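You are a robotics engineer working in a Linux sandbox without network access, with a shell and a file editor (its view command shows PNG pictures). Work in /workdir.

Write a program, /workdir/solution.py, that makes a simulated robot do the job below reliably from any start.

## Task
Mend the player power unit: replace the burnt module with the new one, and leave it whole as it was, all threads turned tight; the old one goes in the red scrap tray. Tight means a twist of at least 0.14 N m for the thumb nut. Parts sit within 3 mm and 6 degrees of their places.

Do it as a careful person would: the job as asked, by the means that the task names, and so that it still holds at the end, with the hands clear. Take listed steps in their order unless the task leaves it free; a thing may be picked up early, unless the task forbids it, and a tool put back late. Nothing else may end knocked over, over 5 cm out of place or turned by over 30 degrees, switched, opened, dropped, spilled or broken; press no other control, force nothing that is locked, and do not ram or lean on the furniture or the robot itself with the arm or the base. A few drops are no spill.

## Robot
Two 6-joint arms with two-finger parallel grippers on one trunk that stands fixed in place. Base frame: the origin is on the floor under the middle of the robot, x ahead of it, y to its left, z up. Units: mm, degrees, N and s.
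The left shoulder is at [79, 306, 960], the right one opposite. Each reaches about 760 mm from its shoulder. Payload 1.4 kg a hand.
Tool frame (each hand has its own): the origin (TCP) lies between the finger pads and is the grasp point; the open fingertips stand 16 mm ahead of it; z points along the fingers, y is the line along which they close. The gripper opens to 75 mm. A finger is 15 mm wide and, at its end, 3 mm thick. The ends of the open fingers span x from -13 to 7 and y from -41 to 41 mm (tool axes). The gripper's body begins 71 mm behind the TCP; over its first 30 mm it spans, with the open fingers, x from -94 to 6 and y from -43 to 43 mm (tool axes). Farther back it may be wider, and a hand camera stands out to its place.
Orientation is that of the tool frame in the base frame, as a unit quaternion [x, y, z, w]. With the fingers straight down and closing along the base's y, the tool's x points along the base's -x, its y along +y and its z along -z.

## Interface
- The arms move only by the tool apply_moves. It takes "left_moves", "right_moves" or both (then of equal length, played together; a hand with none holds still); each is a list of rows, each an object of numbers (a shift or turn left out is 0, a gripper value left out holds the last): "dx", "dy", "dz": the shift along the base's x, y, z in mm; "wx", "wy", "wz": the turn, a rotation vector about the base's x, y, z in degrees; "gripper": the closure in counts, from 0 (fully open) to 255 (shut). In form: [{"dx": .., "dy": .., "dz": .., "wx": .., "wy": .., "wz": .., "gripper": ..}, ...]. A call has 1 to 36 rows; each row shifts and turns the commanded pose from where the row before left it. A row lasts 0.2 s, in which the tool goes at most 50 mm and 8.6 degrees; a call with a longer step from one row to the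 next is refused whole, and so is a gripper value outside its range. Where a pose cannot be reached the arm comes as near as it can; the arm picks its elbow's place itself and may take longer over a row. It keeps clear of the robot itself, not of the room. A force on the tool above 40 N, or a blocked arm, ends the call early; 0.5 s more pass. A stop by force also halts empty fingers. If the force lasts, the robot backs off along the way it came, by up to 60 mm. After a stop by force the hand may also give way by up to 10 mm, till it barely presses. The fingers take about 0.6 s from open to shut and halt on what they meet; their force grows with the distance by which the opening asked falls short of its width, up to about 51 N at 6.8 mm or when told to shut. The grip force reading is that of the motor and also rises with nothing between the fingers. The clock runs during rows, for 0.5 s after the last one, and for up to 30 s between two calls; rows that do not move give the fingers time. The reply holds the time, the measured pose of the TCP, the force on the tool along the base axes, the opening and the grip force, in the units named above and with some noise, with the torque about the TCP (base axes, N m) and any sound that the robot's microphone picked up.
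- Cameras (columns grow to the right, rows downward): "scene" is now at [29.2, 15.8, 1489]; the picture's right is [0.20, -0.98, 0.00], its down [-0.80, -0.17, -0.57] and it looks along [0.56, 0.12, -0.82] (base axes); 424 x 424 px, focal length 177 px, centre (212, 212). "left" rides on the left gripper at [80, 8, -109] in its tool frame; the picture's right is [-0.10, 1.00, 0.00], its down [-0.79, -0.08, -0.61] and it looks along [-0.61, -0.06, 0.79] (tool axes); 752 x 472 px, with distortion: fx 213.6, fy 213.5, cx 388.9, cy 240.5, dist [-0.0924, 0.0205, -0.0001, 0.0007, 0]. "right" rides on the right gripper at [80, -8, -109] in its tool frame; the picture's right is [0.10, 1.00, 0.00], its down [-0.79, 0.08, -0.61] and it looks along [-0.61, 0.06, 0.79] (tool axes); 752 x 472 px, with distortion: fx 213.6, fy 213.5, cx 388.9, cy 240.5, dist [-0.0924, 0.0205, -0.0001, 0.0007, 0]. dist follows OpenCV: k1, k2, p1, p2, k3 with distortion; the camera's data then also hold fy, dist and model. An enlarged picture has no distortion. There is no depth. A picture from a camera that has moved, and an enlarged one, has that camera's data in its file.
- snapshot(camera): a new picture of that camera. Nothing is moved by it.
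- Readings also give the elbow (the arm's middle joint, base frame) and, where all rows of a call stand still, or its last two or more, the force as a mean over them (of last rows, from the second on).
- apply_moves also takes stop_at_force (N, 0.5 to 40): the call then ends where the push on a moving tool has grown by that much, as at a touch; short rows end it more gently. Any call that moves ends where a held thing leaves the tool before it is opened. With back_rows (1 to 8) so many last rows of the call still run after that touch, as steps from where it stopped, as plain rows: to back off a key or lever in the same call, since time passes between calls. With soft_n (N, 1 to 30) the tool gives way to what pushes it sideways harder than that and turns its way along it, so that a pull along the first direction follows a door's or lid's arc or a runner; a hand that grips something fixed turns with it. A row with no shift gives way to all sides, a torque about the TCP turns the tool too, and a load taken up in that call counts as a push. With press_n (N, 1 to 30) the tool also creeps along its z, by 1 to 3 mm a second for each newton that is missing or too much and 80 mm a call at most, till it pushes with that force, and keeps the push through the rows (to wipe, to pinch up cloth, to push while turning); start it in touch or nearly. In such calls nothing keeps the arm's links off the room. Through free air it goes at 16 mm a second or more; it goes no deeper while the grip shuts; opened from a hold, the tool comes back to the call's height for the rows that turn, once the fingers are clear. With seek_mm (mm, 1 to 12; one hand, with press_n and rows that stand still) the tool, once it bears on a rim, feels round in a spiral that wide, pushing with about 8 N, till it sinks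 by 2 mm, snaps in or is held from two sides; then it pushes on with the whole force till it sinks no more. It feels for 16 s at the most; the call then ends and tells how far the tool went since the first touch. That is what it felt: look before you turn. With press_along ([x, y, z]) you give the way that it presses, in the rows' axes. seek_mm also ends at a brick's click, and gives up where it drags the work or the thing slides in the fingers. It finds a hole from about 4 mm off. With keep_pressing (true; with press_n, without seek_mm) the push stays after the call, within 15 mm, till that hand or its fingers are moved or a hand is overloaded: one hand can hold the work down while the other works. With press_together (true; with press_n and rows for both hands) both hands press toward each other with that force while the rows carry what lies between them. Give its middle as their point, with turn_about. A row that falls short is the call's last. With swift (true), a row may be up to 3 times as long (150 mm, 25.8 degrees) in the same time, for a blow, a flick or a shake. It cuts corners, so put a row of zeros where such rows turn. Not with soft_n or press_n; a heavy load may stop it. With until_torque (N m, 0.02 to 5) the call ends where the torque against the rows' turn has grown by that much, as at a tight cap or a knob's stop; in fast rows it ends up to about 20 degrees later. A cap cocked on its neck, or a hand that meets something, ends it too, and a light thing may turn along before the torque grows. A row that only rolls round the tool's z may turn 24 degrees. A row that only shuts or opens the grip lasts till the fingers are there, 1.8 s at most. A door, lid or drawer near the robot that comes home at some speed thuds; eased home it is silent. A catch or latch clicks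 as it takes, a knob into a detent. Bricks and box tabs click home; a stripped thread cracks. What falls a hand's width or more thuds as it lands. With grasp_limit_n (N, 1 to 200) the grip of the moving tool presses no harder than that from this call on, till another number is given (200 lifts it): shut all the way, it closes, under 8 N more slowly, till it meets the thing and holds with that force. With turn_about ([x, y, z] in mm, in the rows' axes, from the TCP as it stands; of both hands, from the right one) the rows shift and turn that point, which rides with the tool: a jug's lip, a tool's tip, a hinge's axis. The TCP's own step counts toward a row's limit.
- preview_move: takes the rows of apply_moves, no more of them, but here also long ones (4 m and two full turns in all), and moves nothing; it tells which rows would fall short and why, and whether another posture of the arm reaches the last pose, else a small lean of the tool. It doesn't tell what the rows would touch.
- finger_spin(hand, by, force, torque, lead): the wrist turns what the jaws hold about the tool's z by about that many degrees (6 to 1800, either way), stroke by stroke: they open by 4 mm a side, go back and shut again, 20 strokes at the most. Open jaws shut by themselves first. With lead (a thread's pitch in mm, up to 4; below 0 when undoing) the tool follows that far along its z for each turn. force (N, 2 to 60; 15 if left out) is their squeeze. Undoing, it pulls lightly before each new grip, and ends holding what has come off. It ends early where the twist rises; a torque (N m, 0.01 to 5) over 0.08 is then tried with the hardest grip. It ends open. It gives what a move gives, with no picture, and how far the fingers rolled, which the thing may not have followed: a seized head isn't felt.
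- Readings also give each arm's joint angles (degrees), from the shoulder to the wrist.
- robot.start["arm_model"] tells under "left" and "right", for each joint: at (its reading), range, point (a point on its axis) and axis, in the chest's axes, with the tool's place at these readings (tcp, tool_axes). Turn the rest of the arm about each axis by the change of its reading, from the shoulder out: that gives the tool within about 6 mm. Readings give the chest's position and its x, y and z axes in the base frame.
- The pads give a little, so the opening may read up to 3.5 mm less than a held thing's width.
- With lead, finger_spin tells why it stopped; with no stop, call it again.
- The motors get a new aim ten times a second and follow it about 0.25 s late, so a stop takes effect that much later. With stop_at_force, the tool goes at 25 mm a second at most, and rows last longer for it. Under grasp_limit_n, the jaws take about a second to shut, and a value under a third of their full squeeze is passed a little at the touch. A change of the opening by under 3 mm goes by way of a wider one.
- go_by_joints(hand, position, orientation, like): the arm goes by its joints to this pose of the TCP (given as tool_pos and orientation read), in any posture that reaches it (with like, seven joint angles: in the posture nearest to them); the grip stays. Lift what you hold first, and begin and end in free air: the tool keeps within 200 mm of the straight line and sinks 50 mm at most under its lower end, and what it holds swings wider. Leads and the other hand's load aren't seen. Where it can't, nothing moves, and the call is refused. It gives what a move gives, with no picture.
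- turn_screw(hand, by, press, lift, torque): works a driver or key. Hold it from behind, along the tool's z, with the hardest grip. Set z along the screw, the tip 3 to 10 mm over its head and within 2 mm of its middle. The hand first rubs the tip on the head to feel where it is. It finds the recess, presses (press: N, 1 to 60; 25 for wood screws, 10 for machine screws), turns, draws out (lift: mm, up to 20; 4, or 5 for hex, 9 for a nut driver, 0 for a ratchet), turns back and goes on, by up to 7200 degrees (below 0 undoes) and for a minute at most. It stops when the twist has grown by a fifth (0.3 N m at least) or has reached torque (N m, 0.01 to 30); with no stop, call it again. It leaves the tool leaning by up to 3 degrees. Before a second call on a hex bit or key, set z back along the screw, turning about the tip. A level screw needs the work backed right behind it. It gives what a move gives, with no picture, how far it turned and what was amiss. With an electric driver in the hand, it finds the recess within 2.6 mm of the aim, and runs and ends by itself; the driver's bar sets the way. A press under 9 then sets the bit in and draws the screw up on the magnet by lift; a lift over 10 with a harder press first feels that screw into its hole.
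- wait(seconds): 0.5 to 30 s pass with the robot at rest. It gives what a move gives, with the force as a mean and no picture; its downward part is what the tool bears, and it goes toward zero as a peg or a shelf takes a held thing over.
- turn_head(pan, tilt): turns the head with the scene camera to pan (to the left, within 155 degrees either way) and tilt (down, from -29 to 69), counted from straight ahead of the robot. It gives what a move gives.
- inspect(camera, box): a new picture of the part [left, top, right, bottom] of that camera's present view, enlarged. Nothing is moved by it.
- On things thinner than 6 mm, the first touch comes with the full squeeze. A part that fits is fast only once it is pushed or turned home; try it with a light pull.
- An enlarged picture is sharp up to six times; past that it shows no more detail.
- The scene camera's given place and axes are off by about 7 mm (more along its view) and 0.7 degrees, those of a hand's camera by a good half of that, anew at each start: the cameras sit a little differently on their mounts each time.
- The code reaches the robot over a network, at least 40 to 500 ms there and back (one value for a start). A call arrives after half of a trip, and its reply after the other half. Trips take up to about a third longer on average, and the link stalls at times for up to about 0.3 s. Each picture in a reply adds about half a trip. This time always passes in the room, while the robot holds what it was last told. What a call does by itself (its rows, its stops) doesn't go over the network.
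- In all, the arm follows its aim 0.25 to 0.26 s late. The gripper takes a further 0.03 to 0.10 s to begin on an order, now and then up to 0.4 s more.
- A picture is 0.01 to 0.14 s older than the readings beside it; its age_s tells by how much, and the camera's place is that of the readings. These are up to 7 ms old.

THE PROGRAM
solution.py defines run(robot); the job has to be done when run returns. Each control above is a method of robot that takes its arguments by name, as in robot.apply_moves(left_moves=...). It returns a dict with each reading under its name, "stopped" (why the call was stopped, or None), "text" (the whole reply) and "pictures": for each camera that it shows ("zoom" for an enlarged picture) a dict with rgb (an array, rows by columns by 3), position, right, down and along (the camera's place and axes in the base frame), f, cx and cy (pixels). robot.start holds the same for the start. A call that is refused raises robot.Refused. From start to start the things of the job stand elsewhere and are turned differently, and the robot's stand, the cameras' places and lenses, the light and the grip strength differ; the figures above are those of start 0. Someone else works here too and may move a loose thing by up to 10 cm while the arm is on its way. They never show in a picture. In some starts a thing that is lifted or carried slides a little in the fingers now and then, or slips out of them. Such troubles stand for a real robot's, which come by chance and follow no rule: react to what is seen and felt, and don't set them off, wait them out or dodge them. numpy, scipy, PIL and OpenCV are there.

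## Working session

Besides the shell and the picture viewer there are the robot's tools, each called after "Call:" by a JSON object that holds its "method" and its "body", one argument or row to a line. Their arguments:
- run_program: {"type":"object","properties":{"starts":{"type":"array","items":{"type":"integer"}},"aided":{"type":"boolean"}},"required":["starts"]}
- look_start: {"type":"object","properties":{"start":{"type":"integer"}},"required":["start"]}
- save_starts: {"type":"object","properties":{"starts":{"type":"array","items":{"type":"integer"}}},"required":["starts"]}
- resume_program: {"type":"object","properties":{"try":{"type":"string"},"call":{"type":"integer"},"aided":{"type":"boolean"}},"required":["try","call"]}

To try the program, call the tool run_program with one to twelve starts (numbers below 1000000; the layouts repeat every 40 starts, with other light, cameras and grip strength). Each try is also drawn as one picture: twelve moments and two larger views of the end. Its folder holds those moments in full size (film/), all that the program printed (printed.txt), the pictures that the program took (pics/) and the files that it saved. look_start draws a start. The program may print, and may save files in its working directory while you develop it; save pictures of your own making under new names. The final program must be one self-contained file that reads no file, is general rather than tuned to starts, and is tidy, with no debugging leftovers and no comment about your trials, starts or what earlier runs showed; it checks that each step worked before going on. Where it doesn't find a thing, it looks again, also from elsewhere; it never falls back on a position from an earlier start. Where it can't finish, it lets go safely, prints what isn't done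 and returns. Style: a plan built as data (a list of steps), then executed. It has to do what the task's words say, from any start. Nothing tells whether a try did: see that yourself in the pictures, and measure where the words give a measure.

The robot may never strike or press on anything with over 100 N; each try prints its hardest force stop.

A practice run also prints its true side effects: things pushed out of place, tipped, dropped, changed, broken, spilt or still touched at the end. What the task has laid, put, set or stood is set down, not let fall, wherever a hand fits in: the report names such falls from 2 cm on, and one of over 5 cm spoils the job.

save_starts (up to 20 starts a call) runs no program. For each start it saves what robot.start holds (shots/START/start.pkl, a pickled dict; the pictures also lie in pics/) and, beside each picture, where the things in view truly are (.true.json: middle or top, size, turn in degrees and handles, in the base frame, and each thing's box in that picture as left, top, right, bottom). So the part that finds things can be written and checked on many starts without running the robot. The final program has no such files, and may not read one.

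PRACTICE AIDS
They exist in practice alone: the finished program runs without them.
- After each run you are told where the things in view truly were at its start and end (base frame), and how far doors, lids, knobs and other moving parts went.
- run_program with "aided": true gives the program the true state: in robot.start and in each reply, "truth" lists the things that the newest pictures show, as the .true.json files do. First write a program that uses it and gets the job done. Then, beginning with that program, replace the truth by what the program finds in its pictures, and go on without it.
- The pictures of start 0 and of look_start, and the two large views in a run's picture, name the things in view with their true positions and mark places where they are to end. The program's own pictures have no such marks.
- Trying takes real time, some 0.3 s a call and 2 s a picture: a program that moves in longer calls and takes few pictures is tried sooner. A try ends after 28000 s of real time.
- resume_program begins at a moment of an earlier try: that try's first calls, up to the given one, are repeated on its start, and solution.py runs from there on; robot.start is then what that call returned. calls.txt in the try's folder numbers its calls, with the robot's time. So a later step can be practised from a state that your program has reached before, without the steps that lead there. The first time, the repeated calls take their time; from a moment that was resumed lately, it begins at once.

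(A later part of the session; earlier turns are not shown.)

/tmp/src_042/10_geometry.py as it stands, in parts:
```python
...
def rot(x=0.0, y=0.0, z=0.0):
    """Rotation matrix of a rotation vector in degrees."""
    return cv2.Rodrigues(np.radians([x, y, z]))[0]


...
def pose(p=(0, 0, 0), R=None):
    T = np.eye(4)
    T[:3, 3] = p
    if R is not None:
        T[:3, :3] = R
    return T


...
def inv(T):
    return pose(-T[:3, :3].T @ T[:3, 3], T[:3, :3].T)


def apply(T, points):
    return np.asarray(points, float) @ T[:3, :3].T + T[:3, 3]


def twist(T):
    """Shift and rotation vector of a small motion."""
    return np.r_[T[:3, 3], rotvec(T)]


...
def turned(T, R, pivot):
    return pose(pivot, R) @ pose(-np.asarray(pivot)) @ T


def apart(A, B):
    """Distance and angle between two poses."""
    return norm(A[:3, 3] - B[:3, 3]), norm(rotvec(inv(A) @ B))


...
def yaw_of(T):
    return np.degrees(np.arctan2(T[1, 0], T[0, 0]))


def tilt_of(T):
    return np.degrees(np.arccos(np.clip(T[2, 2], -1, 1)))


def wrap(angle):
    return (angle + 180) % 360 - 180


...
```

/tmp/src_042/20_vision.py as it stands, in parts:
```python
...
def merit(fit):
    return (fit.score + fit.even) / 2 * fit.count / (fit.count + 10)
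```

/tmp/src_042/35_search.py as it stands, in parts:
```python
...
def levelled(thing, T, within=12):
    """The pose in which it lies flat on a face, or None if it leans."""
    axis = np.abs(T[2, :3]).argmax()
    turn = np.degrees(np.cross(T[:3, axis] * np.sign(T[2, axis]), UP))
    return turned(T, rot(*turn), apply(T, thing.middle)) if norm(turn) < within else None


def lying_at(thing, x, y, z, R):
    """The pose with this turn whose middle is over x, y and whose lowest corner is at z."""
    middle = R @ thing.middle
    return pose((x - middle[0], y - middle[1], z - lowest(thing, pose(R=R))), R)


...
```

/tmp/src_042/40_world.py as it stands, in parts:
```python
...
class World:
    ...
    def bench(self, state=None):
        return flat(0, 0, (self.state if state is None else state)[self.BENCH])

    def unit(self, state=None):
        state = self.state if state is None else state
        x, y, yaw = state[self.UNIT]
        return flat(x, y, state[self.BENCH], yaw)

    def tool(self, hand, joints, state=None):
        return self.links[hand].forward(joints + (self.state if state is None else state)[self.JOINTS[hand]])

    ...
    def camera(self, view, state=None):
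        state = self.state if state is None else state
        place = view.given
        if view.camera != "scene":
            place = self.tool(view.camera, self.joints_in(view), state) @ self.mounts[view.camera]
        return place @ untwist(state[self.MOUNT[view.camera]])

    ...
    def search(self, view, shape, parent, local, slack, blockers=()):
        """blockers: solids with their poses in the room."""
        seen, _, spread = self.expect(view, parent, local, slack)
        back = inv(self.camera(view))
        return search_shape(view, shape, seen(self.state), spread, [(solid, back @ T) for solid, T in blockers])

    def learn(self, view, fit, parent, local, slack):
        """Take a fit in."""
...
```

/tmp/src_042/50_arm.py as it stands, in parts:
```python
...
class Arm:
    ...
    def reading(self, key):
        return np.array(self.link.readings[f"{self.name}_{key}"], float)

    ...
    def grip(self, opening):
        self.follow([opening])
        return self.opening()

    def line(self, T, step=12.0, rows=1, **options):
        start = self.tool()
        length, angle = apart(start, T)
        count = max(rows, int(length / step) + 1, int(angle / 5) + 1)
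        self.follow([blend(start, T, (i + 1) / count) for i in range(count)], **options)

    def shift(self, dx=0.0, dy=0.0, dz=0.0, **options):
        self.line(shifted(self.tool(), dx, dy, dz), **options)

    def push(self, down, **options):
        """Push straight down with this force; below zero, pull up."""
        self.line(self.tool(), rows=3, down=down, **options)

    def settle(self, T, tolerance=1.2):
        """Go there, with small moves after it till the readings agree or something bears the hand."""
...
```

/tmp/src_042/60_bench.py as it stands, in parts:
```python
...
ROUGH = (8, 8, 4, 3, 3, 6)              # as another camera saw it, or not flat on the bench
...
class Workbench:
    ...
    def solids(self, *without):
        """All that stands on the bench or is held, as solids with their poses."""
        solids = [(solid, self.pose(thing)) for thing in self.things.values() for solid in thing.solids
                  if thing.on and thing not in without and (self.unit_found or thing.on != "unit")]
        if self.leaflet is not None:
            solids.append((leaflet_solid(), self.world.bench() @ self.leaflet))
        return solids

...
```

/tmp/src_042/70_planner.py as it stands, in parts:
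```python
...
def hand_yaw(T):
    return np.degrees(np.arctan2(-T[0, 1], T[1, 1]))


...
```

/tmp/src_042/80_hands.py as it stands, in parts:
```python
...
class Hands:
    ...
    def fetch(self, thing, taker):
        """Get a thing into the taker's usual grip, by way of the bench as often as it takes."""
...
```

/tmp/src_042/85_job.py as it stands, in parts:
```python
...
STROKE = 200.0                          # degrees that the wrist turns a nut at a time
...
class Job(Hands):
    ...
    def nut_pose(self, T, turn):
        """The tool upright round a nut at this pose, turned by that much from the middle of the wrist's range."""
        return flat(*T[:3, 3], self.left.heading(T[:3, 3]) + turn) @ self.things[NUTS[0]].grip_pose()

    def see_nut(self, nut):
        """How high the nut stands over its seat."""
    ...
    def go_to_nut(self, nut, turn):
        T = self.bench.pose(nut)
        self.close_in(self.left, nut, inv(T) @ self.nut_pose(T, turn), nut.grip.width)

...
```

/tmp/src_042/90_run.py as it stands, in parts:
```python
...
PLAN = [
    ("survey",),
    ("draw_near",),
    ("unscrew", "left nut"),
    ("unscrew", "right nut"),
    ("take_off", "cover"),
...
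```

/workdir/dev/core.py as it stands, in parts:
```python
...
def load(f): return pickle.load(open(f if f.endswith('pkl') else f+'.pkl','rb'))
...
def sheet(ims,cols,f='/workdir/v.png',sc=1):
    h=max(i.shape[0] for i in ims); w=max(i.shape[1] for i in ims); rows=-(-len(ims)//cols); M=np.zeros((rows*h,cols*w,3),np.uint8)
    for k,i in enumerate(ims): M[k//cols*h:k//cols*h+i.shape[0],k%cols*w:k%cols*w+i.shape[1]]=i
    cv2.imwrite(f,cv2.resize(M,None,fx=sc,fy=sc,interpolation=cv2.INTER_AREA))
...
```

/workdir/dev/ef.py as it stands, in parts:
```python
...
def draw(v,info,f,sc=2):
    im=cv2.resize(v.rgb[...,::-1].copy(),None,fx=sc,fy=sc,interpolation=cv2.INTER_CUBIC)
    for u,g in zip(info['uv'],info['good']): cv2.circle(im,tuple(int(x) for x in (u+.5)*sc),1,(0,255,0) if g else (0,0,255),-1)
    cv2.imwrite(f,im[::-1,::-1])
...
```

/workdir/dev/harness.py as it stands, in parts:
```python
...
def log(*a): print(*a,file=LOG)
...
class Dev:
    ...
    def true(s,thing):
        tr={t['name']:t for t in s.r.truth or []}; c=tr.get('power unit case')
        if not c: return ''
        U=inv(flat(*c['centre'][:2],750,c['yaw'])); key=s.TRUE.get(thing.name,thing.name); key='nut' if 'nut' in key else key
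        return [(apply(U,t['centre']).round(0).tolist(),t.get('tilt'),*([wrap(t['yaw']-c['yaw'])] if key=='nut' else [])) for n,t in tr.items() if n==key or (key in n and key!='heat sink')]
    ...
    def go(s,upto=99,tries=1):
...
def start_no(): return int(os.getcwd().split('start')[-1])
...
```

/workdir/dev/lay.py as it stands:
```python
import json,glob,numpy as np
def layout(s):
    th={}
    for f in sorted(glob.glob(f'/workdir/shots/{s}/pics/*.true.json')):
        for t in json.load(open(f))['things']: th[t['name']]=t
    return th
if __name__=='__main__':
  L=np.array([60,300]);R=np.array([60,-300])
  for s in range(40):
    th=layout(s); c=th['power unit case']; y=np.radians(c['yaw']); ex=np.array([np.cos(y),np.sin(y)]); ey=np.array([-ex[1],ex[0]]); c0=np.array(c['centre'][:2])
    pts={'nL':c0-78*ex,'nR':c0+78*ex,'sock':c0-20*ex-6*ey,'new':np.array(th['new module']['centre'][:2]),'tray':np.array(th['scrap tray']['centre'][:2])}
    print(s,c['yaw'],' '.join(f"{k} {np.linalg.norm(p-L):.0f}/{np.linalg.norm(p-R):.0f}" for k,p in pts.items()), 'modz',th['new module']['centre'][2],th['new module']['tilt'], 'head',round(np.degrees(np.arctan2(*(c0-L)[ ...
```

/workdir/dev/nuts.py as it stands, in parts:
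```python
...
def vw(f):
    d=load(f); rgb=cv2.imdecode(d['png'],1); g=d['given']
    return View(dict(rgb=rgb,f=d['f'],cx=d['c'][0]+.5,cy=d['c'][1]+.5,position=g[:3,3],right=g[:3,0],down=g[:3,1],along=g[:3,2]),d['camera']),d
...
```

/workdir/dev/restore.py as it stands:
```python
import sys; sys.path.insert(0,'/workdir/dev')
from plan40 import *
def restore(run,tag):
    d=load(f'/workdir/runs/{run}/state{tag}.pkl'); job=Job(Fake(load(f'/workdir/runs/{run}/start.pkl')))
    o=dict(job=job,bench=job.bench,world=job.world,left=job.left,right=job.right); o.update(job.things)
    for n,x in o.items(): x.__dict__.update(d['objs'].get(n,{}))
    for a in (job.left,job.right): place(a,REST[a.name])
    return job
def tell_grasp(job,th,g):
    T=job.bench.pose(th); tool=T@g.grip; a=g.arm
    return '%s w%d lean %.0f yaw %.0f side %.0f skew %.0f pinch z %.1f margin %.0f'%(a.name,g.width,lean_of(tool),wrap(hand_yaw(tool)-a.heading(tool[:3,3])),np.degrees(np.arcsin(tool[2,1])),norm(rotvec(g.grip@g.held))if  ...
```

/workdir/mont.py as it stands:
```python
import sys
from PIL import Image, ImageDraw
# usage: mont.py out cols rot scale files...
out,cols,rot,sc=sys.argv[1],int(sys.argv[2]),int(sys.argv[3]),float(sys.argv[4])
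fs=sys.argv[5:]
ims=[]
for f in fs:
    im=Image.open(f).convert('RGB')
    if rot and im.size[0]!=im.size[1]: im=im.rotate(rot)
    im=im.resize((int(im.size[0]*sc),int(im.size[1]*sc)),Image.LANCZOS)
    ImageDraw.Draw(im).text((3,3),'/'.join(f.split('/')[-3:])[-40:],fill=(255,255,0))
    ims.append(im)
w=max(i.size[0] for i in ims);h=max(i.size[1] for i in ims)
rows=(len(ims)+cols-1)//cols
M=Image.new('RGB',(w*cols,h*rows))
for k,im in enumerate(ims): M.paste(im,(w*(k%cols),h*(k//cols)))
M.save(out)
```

View /workdir/runs/042_start73/film.png

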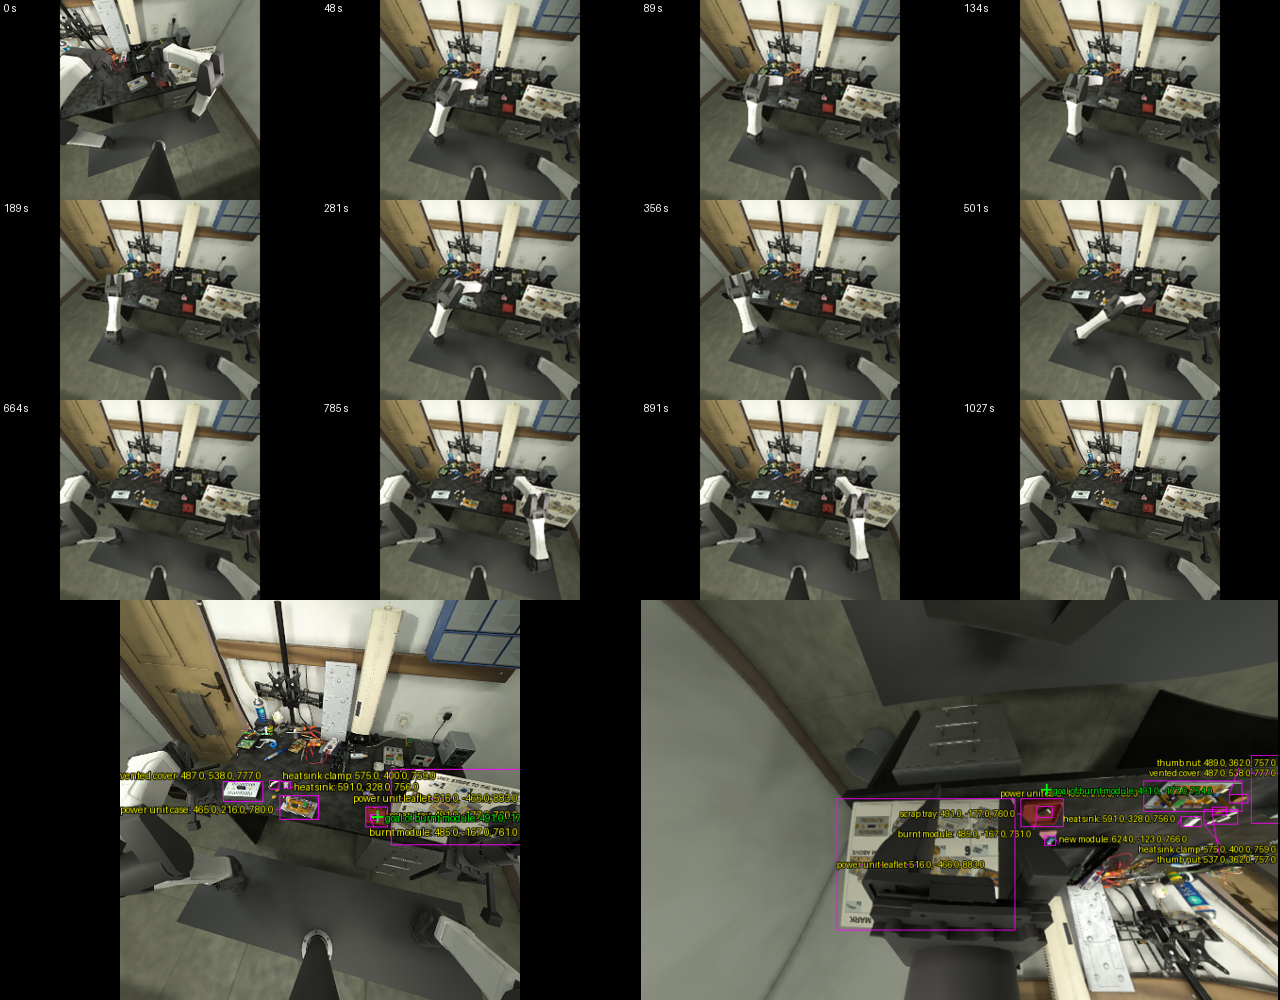

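```bash
cd /workdir && ls -la --time-style=full-iso runs/042_start53/film.png runs/042_start73/film.png runs/042_start53/solution.py runs/042_start73/solution.py | cut -c30-; ls runs/042_start73/pics | grep png | tail -75 | tr '\n' ' '; cd dev; python3 plan40.py 33 13
```

```text
297 1970-01-01 00:00:00.000000000 +0000 runs/042_start53/film.png
301 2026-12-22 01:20:49.498565495 +0000 runs/042_start53/solution.py
797 1970-01-01 00:00:00.000000000 +0000 runs/042_start73/film.png
301 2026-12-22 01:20:48.367213371 +0000 runs/042_start73/solution.py
307_zoom.png 310_zoom.png 312_zoom.png 314_zoom.png 316_zoom.png 318_zoom.png 322_zoom.png 324_zoom.png 326_zoom.png 328_zoom.png 330_zoom.png 332_zoom.png 334_zoom.png 336_zoom.png 340_zoom.png 343_zoom.png 346_zoom.png 347_zoom.png 350_scene.png 351_zoom.png 352_zoom.png 353_zoom.png 355_zoom.png 357_zoom.png 359_zoom.png 361_zoom.png 363_zoom.png 366_zoom.png 368_zoom.png 370_zoom.png 373_zoom.png 376_zoom.png 380_zoom.png 382_zoom.png 384_zoom.png 386_zoom.png 388_zoom.png 390_zoom.png 392_zoom.png 394_zoom.png 398_zoom.png 399_zoom.png 401_scene.png 402_zoom.png 403_zoom.png 404_zoom.png 406_zoom.png 407_zoom.png 410_zoom.png 411_zoom.png 412_zoom.png 416_zoom.png 417_zoom.png 418_zoom.png 421_zoom.png 422_zoom.png 423_zoom.png 427_zoom.png 428_zoom.png 429_zoom.png 432_zoom.png 434_zoom.png 435_zoom.png 439_zoom.png 440_zoom.png 441_zoom.png 444_zoom.png 445_zoom.png 446_zoom.png 449_zoom.png 452_zoom.png 453_zoom.png 456_zoom.png 457_zoom.png 458_zoom.png 33 390 tray 35 | r pick w20 l35 y-34 side0 sk0 z22 put [456  49] l35 | l pick w20 l15 y-87 side0 sk0 z13 2.7s
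13 390 tray 25 | r pick w32 l25 y-33 side-6 sk6 z13 put [456  59] l25 | l pick w20 l15 y104 side0 sk0 z13 3.2s
```

```bash
cd /workdir && cat > solution.py <<'E'
import sys; sys.path.insert(0,'/workdir/dev')
from harness import *
import core
def probe(job,d,name,bearing,angle):
    nut,arm=job.things[name],job.left
    job.go_to_nut(nut,STROKE/2); job.see_nut(nut); u0=job.world.unit()
    arm.settle(job.nut_pose(job.bench.pose(nut),STROKE/2),1); arm.grip(0); arm.push(bearing); start=arm.tool(); tw=[]; F=[]; got=[]
    for turn in range(3,angle+1,3):
        arm.line(turned(start,rot(z=-turn),start[:3,3]),rows=2,down=bearing); tw.append(arm.reading('ft_torque')[2]); F.append(arm.reading('contact_force')); got.append(-wrap(hand_yaw(arm.tool())-hand_yaw(start)))
    arm.push(0); arm.grip(nut.grip.width+10); job.see_nut(nut)
    log('PROBE',name,bearing,np.round(tw,2).tolist(),'F',np.mean(F,0).round(1),'got %.1f'%got[-1],'unit turned %.1f moved %.1f'%(wrap(yaw_of(job.world.unit())-yaw_of(u0)),apart(u0,job.world.unit())[0]),d.true(nut))
    arm.shift(dz=32)
def run(robot):
    d=Dev(robot); job=d.job
    if start_no()==73:
        job.get=lambda: job.fetch(job.things['new module'],job.left)
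        core.PLAN[2:]=[('get',)]; core.ATTEMPTS=3; d.go(tries=2); return
    d.go(upto=2,tries=2)
    for b in (10,20):
        for name in ('right nut','left nut'): probe(job,d,name,b,18)
E
```

```text
(no output)
```

Call:
{"method": "run_program", "body": {
  "starts": [53,73,46,62],
  "aided": true
}}

```text
start 53: the program ran to its end; ended at 136 s after 112 calls; force stops 0; side effects: none; picture: runs/043_start53/film.png
truly, at the start (base frame, mm): power unit case middle [537.0, 145.0, 780.0], turned -116.0 degrees; vented cover middle [537.0, 145.0, 793.0], turned -116.0 degrees; new module middle [569.0, -106.0, 757.0], turned 78.0 degrees; thumb nut middle [571.0, 215.0, 809.0], turned -116.0 degrees; thumb nut middle [503.0, 75.0, 809.0], turned -116.0 degrees; red scrap tray top [490.0, -75.0, 754.0], turned -90.0 degrees; scrap tray middle [490.0, -75.0, 760.0], turned -90.0 degrees; parts pad middle [615.0, -55.0, 754.0], turned -90.0 degrees; power unit leaflet middle [539.0, -375.0, 883.0], turned -90.0 degrees
truly, at the end (base frame, mm): power unit case middle [467.0, 224.0, 780.0], turned -96.0 degrees; vented cover middle [467.0, 224.0, 793.0], turned -96.0 degrees; new module middle [569.0, -106.0, 757.0], turned 78.0 degrees; thumb nut middle [475.0, 301.0, 809.0], turned -128.0 degrees; thumb nut middle [459.0, 146.0, 809.0], turned -124.0 degrees; red scrap tray top [490.0, -75.0, 754.0], turned -90.0 degrees; power unit leaflet middle [539.0, -375.0, 883.0], turned -90.0 degrees; player front panel middle [822.0, 172.0, 789.0], turned -5.0 degrees; scrap tray middle [490.0, -75.0, 760.0], turned -90.0 degrees; parts pad middle [615.0, -55.0, 754.0], turned -90.0 degrees; large cross screwdriver middle [774.0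, 126.0, 795.0], turned -178.0 degrees; player top cover middle [837.0, 80.0, 765.0], turned -95.0 degrees; desoldering pump middle [820.0, 578.0, 759.0], turned -34.0 degrees
reached step 2  42.1 #24

start 73: the program ran to its end; ended at 447 s after 161 calls; force stops 0; side effects: none; picture: runs/043_start73/film.png
truly, at the start (base frame, mm): power unit case middle [530.0, 52.0, 780.0], turned -75.0 degrees; vented cover middle [530.0, 52.0, 793.0], turned -75.0 degrees; new module middle [624.0, -123.0, 766.0], turned 164.0 degrees; thumb nut middle [510.0, 128.0, 809.0], turned -75.0 degrees; red scrap tray top [490.0, -175.0, 754.0], turned -90.0 degrees; scrap tray middle [490.0, -175.0, 760.0], turned -90.0 degrees; parts pad middle [613.0, -133.0, 754.0], turned -96.0 degrees; power unit leaflet middle [516.0, -466.0, 883.0], turned -94.0 degrees
truly, at the end (base frame, mm): power unit case middle [462.0, 221.0, 780.0], turned -96.0 degrees; vented cover middle [462.0, 221.0, 793.0], turned -96.0 degrees; thumb nut middle [470.0, 299.0, 809.0], turned -96.0 degrees; thumb nut middle [455.0, 144.0, 809.0], turned -96.0 degrees; red scrap tray top [490.0, -175.0, 754.0], turned -90.0 degrees; desoldering pump middle [820.0, 478.0, 759.0], turned -34.0 degrees; pump release button middle [836.0, 467.0, 771.0], slid to -0.0 (shut 0.0, open 2.0); pump plunger middle [883.0, 435.0, 763.0], slid to -0.0 (shut 0.0, open 36.0); blue thread tape middle [905.0, 529.0, 756.0], turned -90.0 degrees; tweezers leg middle [864.0, 309.0, 755.0], turned to -0.0 degrees (shut 0.0, open 4.0); narrow ribbon cable middle [896.0, 607.0, 756.0], turned to 2.0 degrees (shut -12.0, open 80.0); main circuit board middle [858.0, 696.0, 786.0], turned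 -92.0 degrees; wide ribbon cable middle [940.0, 584.0, 764.0], turned to -0.0 degrees (shut -12.0, open 80.0); power supply board middle [940.0, 360.0, 761.0], turned -14.0 degrees; power unit leaflet middle [516.0, -466.0, 883.0], turned -94.0 degrees; microphone board middle [938.0, 685.0, 790.0], turned -30.0 degrees
truly, parts that move: tweezers leg turns from 0 (shut) to 4 (open) degrees: -0 at the start, -0 to -0 on the way, -0 at the end; narrow ribbon cable turns from -12 (shut) to 80 (open) degrees: 2 at the start, 2 to 2 on the way, 2 at the end; wide ribbon cable turns from -12 (shut) to 80 (open) degrees: -0 at the start, -0 to -0 on the way, -0 at the end; pump release button slides from 0 (shut) to 2 (open) mm: -0 at the start, -0 to -0 on the way, -0 at the end; pump plunger slides from 0 (shut) to 36 (open) mm: -0 at the start, -0 to -0 on the way, -0 at the end; meter dial turns from 0 (shut) to 180 (open) degrees: 90 at the start, 90 to 90 on the way, 90 at the end
get: the new module is not to be found
get: the new module is not to be found
get: the new module is not to be found

start 46: the program ran to its end; ended at 139 s after 113 calls; force stops 0; side effects: none; picture: runs/043_start46/film.png
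truly, at the start (base frame, mm): power unit case middle [486.0, 116.0, 780.0], turned -107.0 degrees; heat sink middle [486.0, 137.0, 781.0], turned -107.0 degrees; vented cover middle [486.0, 116.0, 793.0], turned -107.0 degrees; new module middle [544.0, -161.0, 757.0], turned -145.0 degrees; thumb nut middle [508.0, 191.0, 809.0], turned -107.0 degrees; thumb nut middle [463.0, 42.0, 809.0], turned -107.0 degrees; red scrap tray top [440.0, -125.0, 754.0], turned -90.0 degrees; scrap tray middle [440.0, -125.0, 760.0], turned -90.0 degrees; parts pad middle [565.0, -105.0, 754.0], turned -90.0 degrees; power unit leaflet middle [474.0, -406.0, 883.0], turned -90.0 degrees
truly, at the end (base frame, mm): power unit case middle [446.0, 225.0, 780.0], turned -95.0 degrees; heat sink middle [442.0, 246.0, 781.0], turned -95.0 degrees; vented cover middle [446.0, 225.0, 793.0], turned -95.0 degrees; new module middle [544.0, -161.0, 757.0], turned -145.0 degrees; thumb nut middle [453.0, 303.0, 809.0], turned -127.0 degrees; thumb nut middle [439.0, 148.0, 809.0], turned -126.0 degrees; red scrap tray top [440.0, -125.0, 754.0], turned -90.0 degrees; power unit leaflet middle [474.0, -406.0, 883.0], turned -90.0 degrees; player front panel middle [772.0, 122.0, 789.0], turned -5.0 degrees; tweezers leg middle [814.0, 360.0, 755.0], turned to -0.0 degrees (shut 0.0, open 4.0); steel tweezers middle [803.0, 358.0, 751.0], turned -173.0 degrees; steel rule middle [811.0, 229.0, 751.0], turned -172.0 degrees; desoldering pump middle [770.0, 528.0, 759.0], turned -34.0 degrees; scrap tray middle [440.0, -125.0, 760.0], turned -90.0 degrees; large cross screwdriver middle [724.0, 76.0, 795.0], turned -178.0 degrees; red test probe middle [846.0, 304.0, 755.0], turned -155.0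 degrees
truly, parts that move: tweezers leg turns from 0 (shut) to 4 (open) degrees: -0 at the start, -0 to -0 on the way, -0 at the end
reached step 2  45.4 #24

start 62: the program ran to its end; ended at 164 s after 116 calls; force stops 0; side effects: none; picture: runs/043_start62/film.png
truly, at the start (base frame, mm): power unit case middle [476.0, 56.0, 780.0], turned -44.0 degrees; heat sink middle [458.0, 65.0, 781.0], turned -44.0 degrees; vented cover middle [476.0, 56.0, 793.0], turned -44.0 degrees; new module middle [513.0, -88.0, 757.0], turned 160.0 degrees; thumb nut middle [420.0, 110.0, 809.0], turned -44.0 degrees; red scrap tray top [440.0, -175.0, 754.0], turned -90.0 degrees; scrap tray middle [440.0, -175.0, 760.0], turned -90.0 degrees; parts pad middle [565.0, -155.0, 754.0], turned -90.0 degrees; power unit leaflet middle [482.0, -468.0, 883.0], turned -89.0 degrees; soldering iron middle [717.0, -255.0, 789.0], turned 0.0 degrees
truly, at the end (base frame, mm): power unit case middle [443.0, 211.0, 780.0], turned -96.0 degrees; vented cover middle [443.0, 211.0, 793.0], turned -96.0 degrees; new module middle [513.0, -88.0, 757.0], turned 160.0 degrees; thumb nut middle [451.0, 288.0, 809.0], turned -128.0 degrees; thumb nut middle [436.0, 133.0, 809.0], turned -122.0 degrees; red scrap tray top [440.0, -175.0, 754.0], turned -90.0 degrees; power unit leaflet middle [482.0, -468.0, 883.0], turned -89.0 degrees; scrap tray middle [440.0, -175.0, 760.0], turned -90.0 degrees; tweezers leg middle [814.0, 309.0, 755.0], turned to -0.0 degrees (shut 0.0, open 4.0); desoldering pump middle [770.0, 478.0, 759.0], turned -34.0 degrees; steel rule middle [811.0, 178.0, 751.0], turned -172.0 degrees; player front panel middle [772.0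, 72.0, 789.0], turned -5.0 degrees; red test probe middle [846.0, 254.0, 755.0], turned -155.0 degrees; large cross screwdriver middle [724.0, 26.0, 795.0], turned -178.0 degrees; red test lead middle [866.0, 245.0, 763.0]
truly, parts that move: tweezers leg turns from 0 (shut) to 4 (open) degrees: -0 at the start, -0 to -0 on the way, -0 at the end; meter dial turns from 0 (shut) to 180 (open) degrees: 90 at the start, 90 to 90 on the way, 90 at the end
reached step 2  52.4 #24
```

```bash
cd /workdir; grep -h PROBE runs/043_start{53,46,62}/log.txt | cut -c1-200; grep -E "find_|newmodule|!!!!" runs/043_start73/log.txt | cut -c1-210 | head -50
```

```text
PROBE right nut 10 [0.01, 0.06, 0.08, 0.2, 0.05, 0.13] F [-0.8 -1.1  9.7] got 17.2 unit turned 0.1 moved 0.4 [([78.0, 0.0, 59.0], 0, -17.0)]
PROBE left nut 10 [0.04, 0.07, 0.1, 0.08, 0.08, 0.17] F [-0.3 -1.   9.4] got 16.2 unit turned -0.1 moved 0.5 [([78.0, 0.0, 59.0], 0, -17.0)]
PROBE right nut 20 [0.12, 0.17, 0.16, 0.22, 0.18, 0.2] F [ 0.9 -0.1 19.9] got 16.8 unit turned -0.1 moved 0.7 [([78.0, 0.0, 59.0], 0, -28.0)]
PROBE left nut 20 [0.11, 0.2, 0.27, 0.19, 0.21, 0.21] F [ 0.5 -1.3 19.7] got 16.1 unit turned -0.2 moved 0.1 [([78.0, 0.0, 59.0], 0, -28.0)]
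PROBE right nut 10 [0.08, 0.06, 0.03, 0.07, 0.11, 0.17] F [-1.3 -0.2  9.1] got 17.0 unit turned 0.0 moved 0.3 [([77.0, -0.0, 59.0], 0, -17.0)]
PROBE left nut 10 [0.09, 0.03, 0.04, 0.05, 0.08, 0.08] F [-0.1 -0.8  9.6] got 17.4 unit turned -0.2 moved 1.3 [([77.0, -0.0, 59.0], 0, -17.0)]
PROBE right nut 20 [0.05, 0.19, 0.21, 0.15, 0.23, 0.24] F [ 0.3 -0.6 19.6] got 15.7 unit turned 0.1 moved 0.2 [([77.0, -0.0, 59.0], 0, -31.0)]
PROBE left nut 20 [0.11, 0.13, 0.14, 0.16, 0.18, 0.24] F [ 0.4 -1.2 19.7] got 15.8 unit turned -0.2 moved 0.6 [([77.0, -0.0, 59.0], 0, -31.0)]
PROBE right nut 10 [0.07, 0.04, 0.08, 0.06, 0.09, 0.12] F [ 0.  -0.8  8.9] got 16.9 unit turned 0.4 moved 0.5 [([78.0, 1.0, 59.0], 0, -17.0)]
PROBE left nut 10 [-0.02, 0.03, 0.05, 0.04, 0.05, 0.14] F [-0.6 -0.4  9.4] got 17.0 unit turned -0.2 moved 0.8 [([-77.0, -0.0, 59.0], 0, -16.0)]
PROBE right nut 20 [0.21, 0.16, 0.25, 0.2, 0.09, 0.21] F [ 0.2 -0.9 19.6] got 16.6 unit turned 0.1 moved 0.1 [([78.0, 1.0, 59.0], 0, -26.0)]
PROBE left nut 20 [0.11, 0.07, 0.15, 0.16, 0.14, 0.24] F [ 0.  -0.2 19.9] got 16.0 unit turned -0.1 moved 0.3 [([-77.0, -0.0, 59.0], 0, -32.0)]
  8.1 #7 v001_find_cover s ['0.95 [540.  57. 779.] y104 t0', '0.70 [562. -22. 777.] y-76 t0'] 9.0s
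 22.6 #10 v005_find_tray s ['0.90 [ 487. -174.  758.] y90 t0'] 2.2s
 22.6 #10 v006_find_pad s ['0.84 [ 610. -132.  750.] y-96 t0'] 1.0s
 22.6 #10 v007_find_newmodule s ['0.84 [ 623. -123.  759.] y161 t0'] 2.0s
 64.6 #30 v011_find_newmodule r ['0.72 [679. -88. 756.] y-22 t0'] 2.6s
 64.6 #31 v012_find_newmodule r ['0.60 [679. -89. 756.] y-23 t0'] 2.4s
 75.7 #36 v013_find_newmodule s ['0.48 [758. 512. 757.] y-141 t90'] 1.0s
 75.7 #36 v014_find_newmodule s ['0.86 [ 623. -121.  759.] y162 t0'] 2.5s
 85.5 #38 v015_find_newmodule r ['0.64 [685. -88. 756.] y156 t180'] 2.8s
 91.2 #40 v016_find_newmodule r ['0.55 [683. -93. 758.] y152 t65'] 2.4s
 98.0 #42 v017_find_newmodule r ['0.60 [701. -95. 750.] y154 t13'] 2.6s
104.0 #44 v018_find_newmodule r ['0.80 [ 653. -105.  768.] y159 t15'] 1.6s
108.5 #46 v019_find_newmodule r ['0.65 [675. -89. 756.] y-22 t0'] 3.7s
117.6 #48 v020_find_newmodule r [] 2.4s
128.6 #51 v021_find_newmodule l ['0.44 [ 633. -128.  760.] y1 t0'] 3.6s
136.9 #53 v022_find_newmodule l [] 0.4s
140.3 #55 v023_find_newmodule l ['0.35 [757. 525. 756.] y-148 t77'] 1.4s
149.4 #57 v024_find_newmodule l [] 0.2s
152.9 #59 v025_find_newmodule l [] 1.2s
157.0 #61 v026_find_newmodule l [] 0.4s
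160.5 #63 v027_find_newmodule l ['0.33 [755. 523. 765.] y177 t123'] 1.1s
163.7 #65 v028_find_newmodule l [] 0.2s
172.4 #68 v029_find_newmodule r ['0.61 [678. -89. 755.] y-23 t0'] 2.6s
172.4 #69 v030_find_newmodule r ['0.59 [678. -89. 755.] y-22 t0'] 2.3s
187.2 #72 v031_find_newmodule l [] 1.3s
!!!!! get: the new module is not to be found
197.1 #75 v032_find_newmodule r ['0.51 [ 693. -125.  759.] y168 t90'] 3.5s
205.4 #80 v033_find_newmodule s ['0.49 [758. 512. 757.] y-141 t90'] 1.2s
205.4 #80 v034_find_newmodule s ['0.86 [ 623. -121.  759.] y162 t0'] 2.2s
215.3 #82 v035_find_newmodule r ['0.41 [ 679. -105.  758.] y162 t90'] 3.5s
221.8 #84 v036_find_newmodule r ['0.53 [ 674. -112.  765.] y160 t151'] 3.4s
230.1 #86 v037_find_newmodule r ['0.70 [ 712. -121.  755.] y165 t0'] 3.1s
236.9 #88 v038_find_newmodule r ['0.45 [ 728. -106.  752.] y65 t162'] 4.1s
244.2 #90 v039_find_newmodule r [] 0.5s
248.8 #92 v040_find_newmodule r ['0.65 [ 689. -121.  757.] y161 t180'] 3.6s
255.4 #94 v041_find_newmodule r ['0.37 [ 683. -122.  759.] y20 t90'] 4.3s
269.8 #97 v042_find_newmodule l ['0.88 [ 626. -139.  760.] y170 t0'] 3.3s
282.7 #100 v043_find_newmodule r ['0.60 [ 682. -107.  756.] y-21 t0'] 1.9s
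294.9 #103 v044_find_newmodule l [] 0.2s
298.6 #105 v045_find_newmodule l [] 0.5s
306.1 #107 v046_find_newmodule l [] 0.2s
310.1 #109 v047_find_newmodule l [] 1.4s
314.5 #111 v048_find_newmodule l ['0.32 [756. 524. 760.] y30 t90'] 1.1s
318.9 #113 v049_find_newmodule l [] 0.3s
322.4 #115 v050_find_newmodule l [] 0.2s
326.0 #117 v051_find_newmodule l [] 0.9s
!!!!! get: the new module is not to be found
335.4 #120 v052_find_newmodule r ['0.70 [680. -88. 756.] y-22 t0'] 1.9s
335.4 #121 v053_find_newmodule r ['0.66 [683. -87. 756.] y156 t180'] 2.3s
345.6 #126 v054_find_newmodule s ['0.49 [758. 512. 757.] y-141 t90'] 0.8s
```

```bash
cd /workdir && python3 mont.py v.png 3 0 0.6 runs/043_start73/v0{11,15,18,21,32,42}_find*.jpg && cat > /tmp/t2.py <<'E'
import sys; sys.path.insert(0,'/workdir/dev')
from core import *
for f in sorted(glob.glob('/workdir/runs/043_start73/v0[1-4][1258]_find*.pkl')):
    d=load(f); print(f[-25:],d['C'][:3,3].round(0), d['U'][2,3].round(1), [(n,p[:3,3].round(0).tolist()) for n,(on,p) in d['known'].items() if n in('pad','tray')])
E
python3 /tmp/t2.py
```

```text
3/v011_find_newmodule.pkl [ 485. -175.  914.] 748.8 [('tray', [487.0, -174.0, -1.0]), ('pad', [610.0, -132.0, -3.0])]
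3/v012_find_newmodule.pkl [ 485. -175.  914.] 748.8 [('tray', [487.0, -174.0, -1.0]), ('pad', [610.0, -132.0, -3.0])]
3/v015_find_newmodule.pkl [ 477. -172.  908.] 748.8 [('tray', [487.0, -174.0, -1.0]), ('pad', [610.0, -132.0, -3.0])]
3/v018_find_newmodule.pkl [ 391. -106.  964.] 748.8 [('tray', [487.0, -174.0, -1.0]), ('pad', [610.0, -132.0, -3.0])]
3/v021_find_newmodule.pkl [443. 171. 912.] 748.8 [('tray', [487.0, -174.0, -1.0]), ('pad', [610.0, -132.0, -3.0])]
3/v022_find_newmodule.pkl [437. 193. 947.] 748.8 [('tray', [487.0, -174.0, -1.0]), ('pad', [610.0, -132.0, -3.0])]
3/v025_find_newmodule.pkl [461. 386. 931.] 748.8 [('tray', [487.0, -174.0, -1.0]), ('pad', [610.0, -132.0, -3.0])]
3/v028_find_newmodule.pkl [388. 507. 952.] 748.8 [('tray', [487.0, -174.0, -1.0]), ('pad', [610.0, -132.0, -3.0])]
3/v031_find_newmodule.pkl [506. 451. 926.] 748.8 [('tray', [487.0, -174.0, -1.0]), ('pad', [610.0, -132.0, -3.0])]
3/v032_find_newmodule.pkl [472. -59. 905.] 748.8 [('tray', [487.0, -174.0, -1.0]), ('pad', [610.0, -132.0, -3.0])]
3/v035_find_newmodule.pkl [ 492. -101.  889.] 748.8 [('tray', [487.0, -174.0, -1.0]), ('pad', [610.0, -132.0, -3.0])]
3/v038_find_newmodule.pkl [ 491. -125.  902.] 748.8 [('tray', [487.0, -174.0, -1.0]), ('pad', [610.0, -132.0, -3.0])]
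3/v041_find_newmodule.pkl [493. -65. 887.] 748.8 [('tray', [487.0, -174.0, -1.0]), ('pad', [610.0, -132.0, -3.0])]
3/v042_find_newmodule.pkl [551. 244. 912.] 748.8 [('tray', [487.0, -174.0, -1.0]), ('pad', [610.0, -132.0, -3.0])]
3/v045_find_newmodule.pkl [524. 351. 950.] 748.8 [('tray', [487.0, -174.0, -1.0]), ('pad', [610.0, -132.0, -3.0])]
3/v048_find_newmodule.pkl [435. 471. 970.] 748.8 [('tray', [487.0, -174.0, -1.0]), ('pad', [610.0, -132.0, -3.0])]
```

View /workdir/v.png

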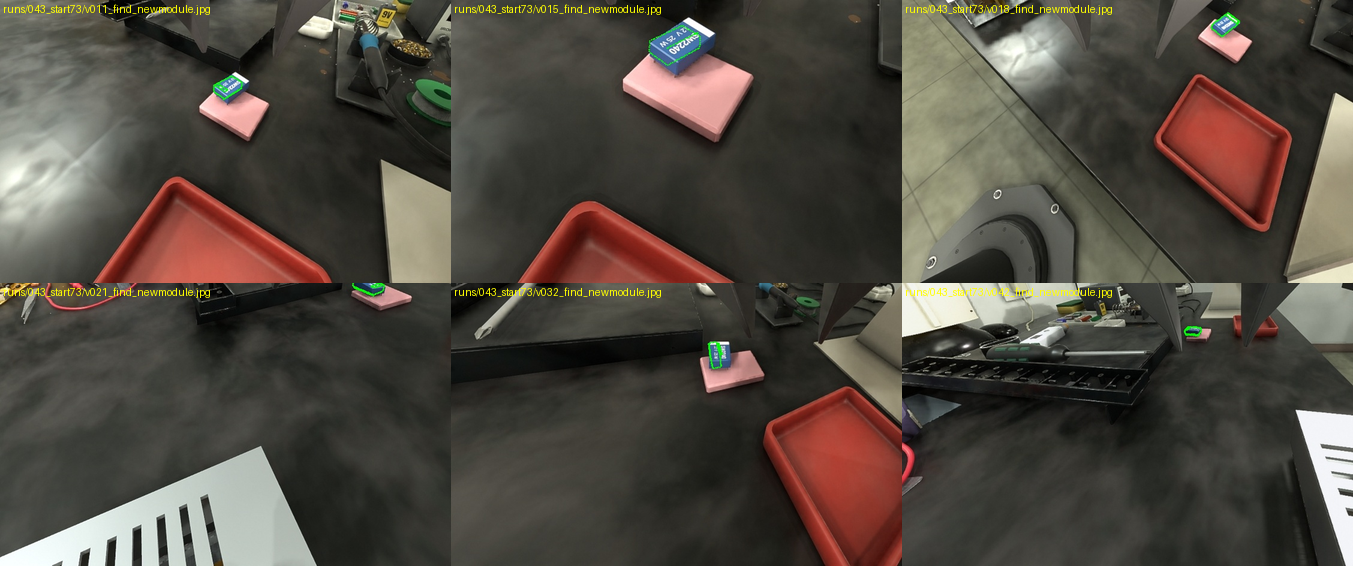

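```bash
cd /workdir && sed -n '/^def fit_shape/,$p' src/20_vision.py; cat dev/nuts.py | head -12
```

```text
def fit_shape(view, shape, expected, spread, blockers=(), start=None, reaches=(3, 1.5, 0.8, 0.5), thin=1):
    """Pose of a shape in the camera's frame that lays its edges on the picture's.

    spread is the covariance of the expected pose in the shape's own frame. The score is the
    share of the visible edge points that found an edge; in the even one all sides count alike.
    """
    T = expected if start is None else start
    stiffness = np.linalg.inv(spread)
    for reach in reaches:
        edges = shape.visible(T, blockers)[::thin]
        edges = edges[view.inside(view.project(apply(T, edges[:, 0])), 4)]
        if len(edges) < 6:
            return Fit(T, 0.0, 0, np.zeros((6, 6)), 0.0)
        points = edges[:, 0]
        seen = apply(T, points)
        pixels, scale = view.project(seen), view.focal / np.median(seen[:, 2])
        normals = (view.project(apply(T, points + 0.1 * edges[:, 1])) - pixels)[:, ::-1] * (1, -1)
        inward = view.project(apply(T, points + 0.1 * edges[:, 2])) - pixels
        normals *= (np.sign((normals * inward).sum(1)) / (np.linalg.norm(normals, axis=1) + 1e-9))[:, None]
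        offsets, strength = view.edge_candidates(pixels, normals, edges[:, 5], int(max(reach * scale, 2)) + 1)
        trust = min(1.0, 30 / len(points)) / max(0.2 * scale, 0.5, 0.3 * reach * scale) ** 2
        for share in (0.7, 0.7, 0.5, 0.4, 0.4):
            seen = apply(T, points)
            misses = offsets - ((view.project(seen) - pixels) * normals).sum(1)[:, None]
            weights = strength / (1 + (misses / max(share * reach * scale, 0.6)) ** 2) ** 2
            best = np.arange(len(points)), weights.argmax(1)
            miss, weight = misses[best], weights[best] * trust
            slope = np.c_[normals, -(normals * seen[:, :2]).sum(1) / seen[:, 2]] * view.focal / seen[:, 2:]
            slope = slope @ T[:3, :3]
            jacobian = np.c_[slope, np.radians(np.cross(points, slope))]
            information = (jacobian.T * weight) @ jacobian
            pull = (jacobian.T * weight) @ miss + stiffness @ twist(inv(T) @ expected)
            T = T @ untwist(np.linalg.solve(information + stiffness, pull))
    found = (weight > 0) & (np.abs(miss) < max(1.0, max(0.7 * reaches[-1], shape.tolerance) * scale))
    rarity = 1 / ((normals @ normals.T > 0.8).sum(1) + 2)
    return Fit(T, found.mean(), len(points), information, np.average(found, weights=rarity))


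def doubts(shape, T, spread):
    """Independent errors of one sigma as twists, and by how many mm each moves the edges across the view."""
    points = shape.edges[::5, 0]
    seen = apply(T, points)
    moves = np.concatenate([np.broadcast_to(np.eye(3), (len(points), 3, 3)),
                            np.radians(np.cross(np.eye(3), points[:, None]))], 1) @ T[:3, :3].T
    rays = seen / np.linalg.norm(seen, axis=1, keepdims=True)
    root = np.linalg.cholesky(spread)
    across = root.T @ np.cross(moves, rays[:, None])
    squares, modes = np.linalg.eigh(np.einsum("nik,njk->ij", across, across) / len(points))
    return (root @ modes).T[::-1], np.sqrt(np.abs(squares))[::-1]


def search_shape(view, shape, expected, spread, blockers=(), most=120):
    """The best fit within the spread: a rough pass over a grid of starts, then hops from the best to a better."""
    errors, sizes = doubts(shape, expected, spread)
    thin = max(1, len(shape.visible(expected)) // 70)

    def best_from(starts, reach):
        if len(starts) > 4:
            rough = [fit_shape(view, shape, expected, spread, blockers, T, (reach, 2), thin) for T in starts]
            starts = [fit.pose for fit in sorted(rough, key=merit)[-4:]]
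        return max((fit_shape(view, shape, expected, spread, blockers, T) for T in starts), key=merit)

    step = max(shape.grain, np.sqrt(np.pi * 9 * sizes[0] * sizes[1] / most))
    grid = np.mgrid[-15:16, -15:16].reshape(2, -1).T * step / sizes[:2]
    best = best_from([expected @ untwist(cell @ errors[:2]) for cell in grid if norm(cell) <= 3], step)
    hops = [(shape.period * count, 0, 0, 0, 0, 0) for count in (1, 2) if shape.period]
    hops += [error / size * length for error, size in zip(errors, sizes)
             for length in shape.grain * np.array([0.7, 1.5]) if length < 3 * size]
    while hops and best.score < 0.95:
        hopped = best_from([best.pose @ untwist(np.multiply(hop, side)) for hop in hops for side in (1, -1)], shape.grain)
        if merit(hopped) < merit(best) + 0.01:
            break
        best = hopped
    return unlocked(view, shape, best, spread, blockers) if 0 < shape.period < 5 else best


def unlocked(view, shape, best, spread, blockers):
    """Fine ribs also fit at a wrong distance or one rib off: try those poses, free of what was expected."""
    while best.even < 0.985:
        sight = best.pose[:3, 3] @ best.pose[:3, :3] / norm(best.pose[:3, 3])
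        starts = [best.pose @ pose(depth * sight + (ribs * shape.period, 0, 0)) for ribs, depth in product((-1, 0, 1), (-7, -3, 3, 7))]
        hopped = max((fit_shape(view, shape, T, spread, blockers) for T in starts), key=merit)
        if merit(hopped) < merit(best) + 0.015:
            break
        best = hopped
    return best


def merit(fit):
    return (fit.score + fit.even) / 2 * fit.count / (fit.count + 10)
import sys; sys.path.insert(0,'/workdir/dev')
from core import *
def vw(f):
    d=load(f); rgb=cv2.imdecode(d['png'],1); g=d['given']
    return View(dict(rgb=rgb,f=d['f'],cx=d['c'][0]+.5,cy=d['c'][1]+.5,position=g[:3,3],right=g[:3,0],down=g[:3,1],along=g[:3,2]),d['camera']),d
def shp(hub=6,bore=3.75,col=ANY):
    s=Shape(1.2).prism(circle(0,0,10.8),4,14,ORANGE,0.4).patch(circle(0,0,3.1,12),14,col,1.5)
    return s.prism(circle(0,0,hub,16),0,4,ORANGE).patch(circle(0,0,bore,16),0,ANY,1.5,-UP).patch(circle(0,0,hub-.2,24),0,ANY,1.5,-UP)
if __name__=='__main__':
  flip=pose((0,0,18),rot(x=180)); ims=[]
  S=shp()
  for st in (0,2,3,7):
```

```bash
cd /workdir/dev && cat > /tmp/t3.py <<'E'
import sys; sys.path.insert(0,'/workdir/dev')
from restore import *
from nuts import vw
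ims=[]
for tag in ('011','018','032'):
  for order in (['new module'],['pad','new module'],['tray','pad','new module']):
    job=restore('043_start73','2'); w=job.world; b=job.bench
    v,d=vw(glob.glob(f'/workdir/runs/043_start73/v{tag}_find*.pkl')[0]); out=[]; items=[]
    for n in order:
        th=job.things[n]; t0=time.time(); place=th.place
        if n!='new module': place=lying_at(th,*apply(place,th.middle)[:2],0,levelled(th,place)[:3,:3])
        sl=(8,8,1,1,1,6) if n!='new module' else ROUGH
        fit=w.search(v,th.shape,w.bench,place,sl,b.solids(th)); items.append((th.shape,fit.pose))
        if merit(fit)>0.6: w.learn(v,fit,w.bench,place,sl)
        P=w.camera(v)@fit.pose; th.place=inv(w.bench())@P
        out.append('%s m%.2f %s t%.0f'%(n[:4],merit(fit),apply(P,th.middle).round(0),tilt_of(P)))
    print(tag,*out,'J',w.state[6:12].round(1),'dC',twist(inv(d['C'])@w.camera(v)).round(0))
    ims.append(draw(v,items,sc=1))
sheet(ims,3,sc=0.6)
E
python3 /tmp/t3.py
```

```text
011 new  m0.84 [ 622. -122.  760.] t2 J [-0.4  2.1  1.3  0.6  0.4 -0.2] dC [ -2. -22.  -1.   4.  -0.  -0.]
011 pad m0.79 [ 612. -131.  752.] t1 new  m0.88 [ 620. -123.  768.] t3 J [-0.1  0.8  1.4  2.3  1.1 -0.9] dC [ -2. -12.  -9.   5.  -0.  -1.]
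011 tray m0.81 [ 487. -172.  759.] t1 pad m0.85 [ 614. -132.  752.] t1 new  m0.88 [ 621. -124.  768.] t3 J [-0.3  0.8  1.3  2.1  0.7 -1.4] dC [ -5. -12.  -8.   4.   0.  -1.]
018 new  m0.74 [ 623. -121.  759.] t2 J [-0.7  1.4  1.2  0.8  0.1 -0.2] dC [ -5. -11.   4.   3.  -0.   1.]
018 pad m0.85 [ 611. -132.  754.] t1 new  m0.75 [ 626. -123.  761.] t2 J [ 0.5  1.3  1.5  1.4  2.7 -0. ] dC [  1. -11.   1.   4.  -2.  -2.]
018 tray m0.87 [ 485. -171.  757.] t1 pad m0.72 [ 612. -134.  752.] t1 new  m0.75 [ 630. -123.  759.] t1 J [-0.   0.3  1.6  2.8  1.5 -1.1] dC [-3. -7. -8.  5. -0. -2.]
032 new  m0.82 [ 623. -122.  760.] t2 J [-0.2  2.   1.5  0.8  0.2 -0.4] dC [ -9. -22.   6.   2.  -1.  -4.]
032 pad m0.84 [ 612. -132.  753.] t1 new  m0.78 [ 622. -123.  764.] t4 J [ 0.5  0.9  1.6  2.5  1.3 -1.2] dC [-13. -16.  -3.   1.  -1.  -6.]
032 tray m0.88 [ 489. -173.  758.] t1 pad m0.90 [ 611. -133.  753.] t0 new  m0.78 [ 622. -124.  764.] t4 J [ 0.4  0.9  1.5  2.8  1.1 -2. ] dC [-15. -14.  -3.   2.  -1.  -6.]
```

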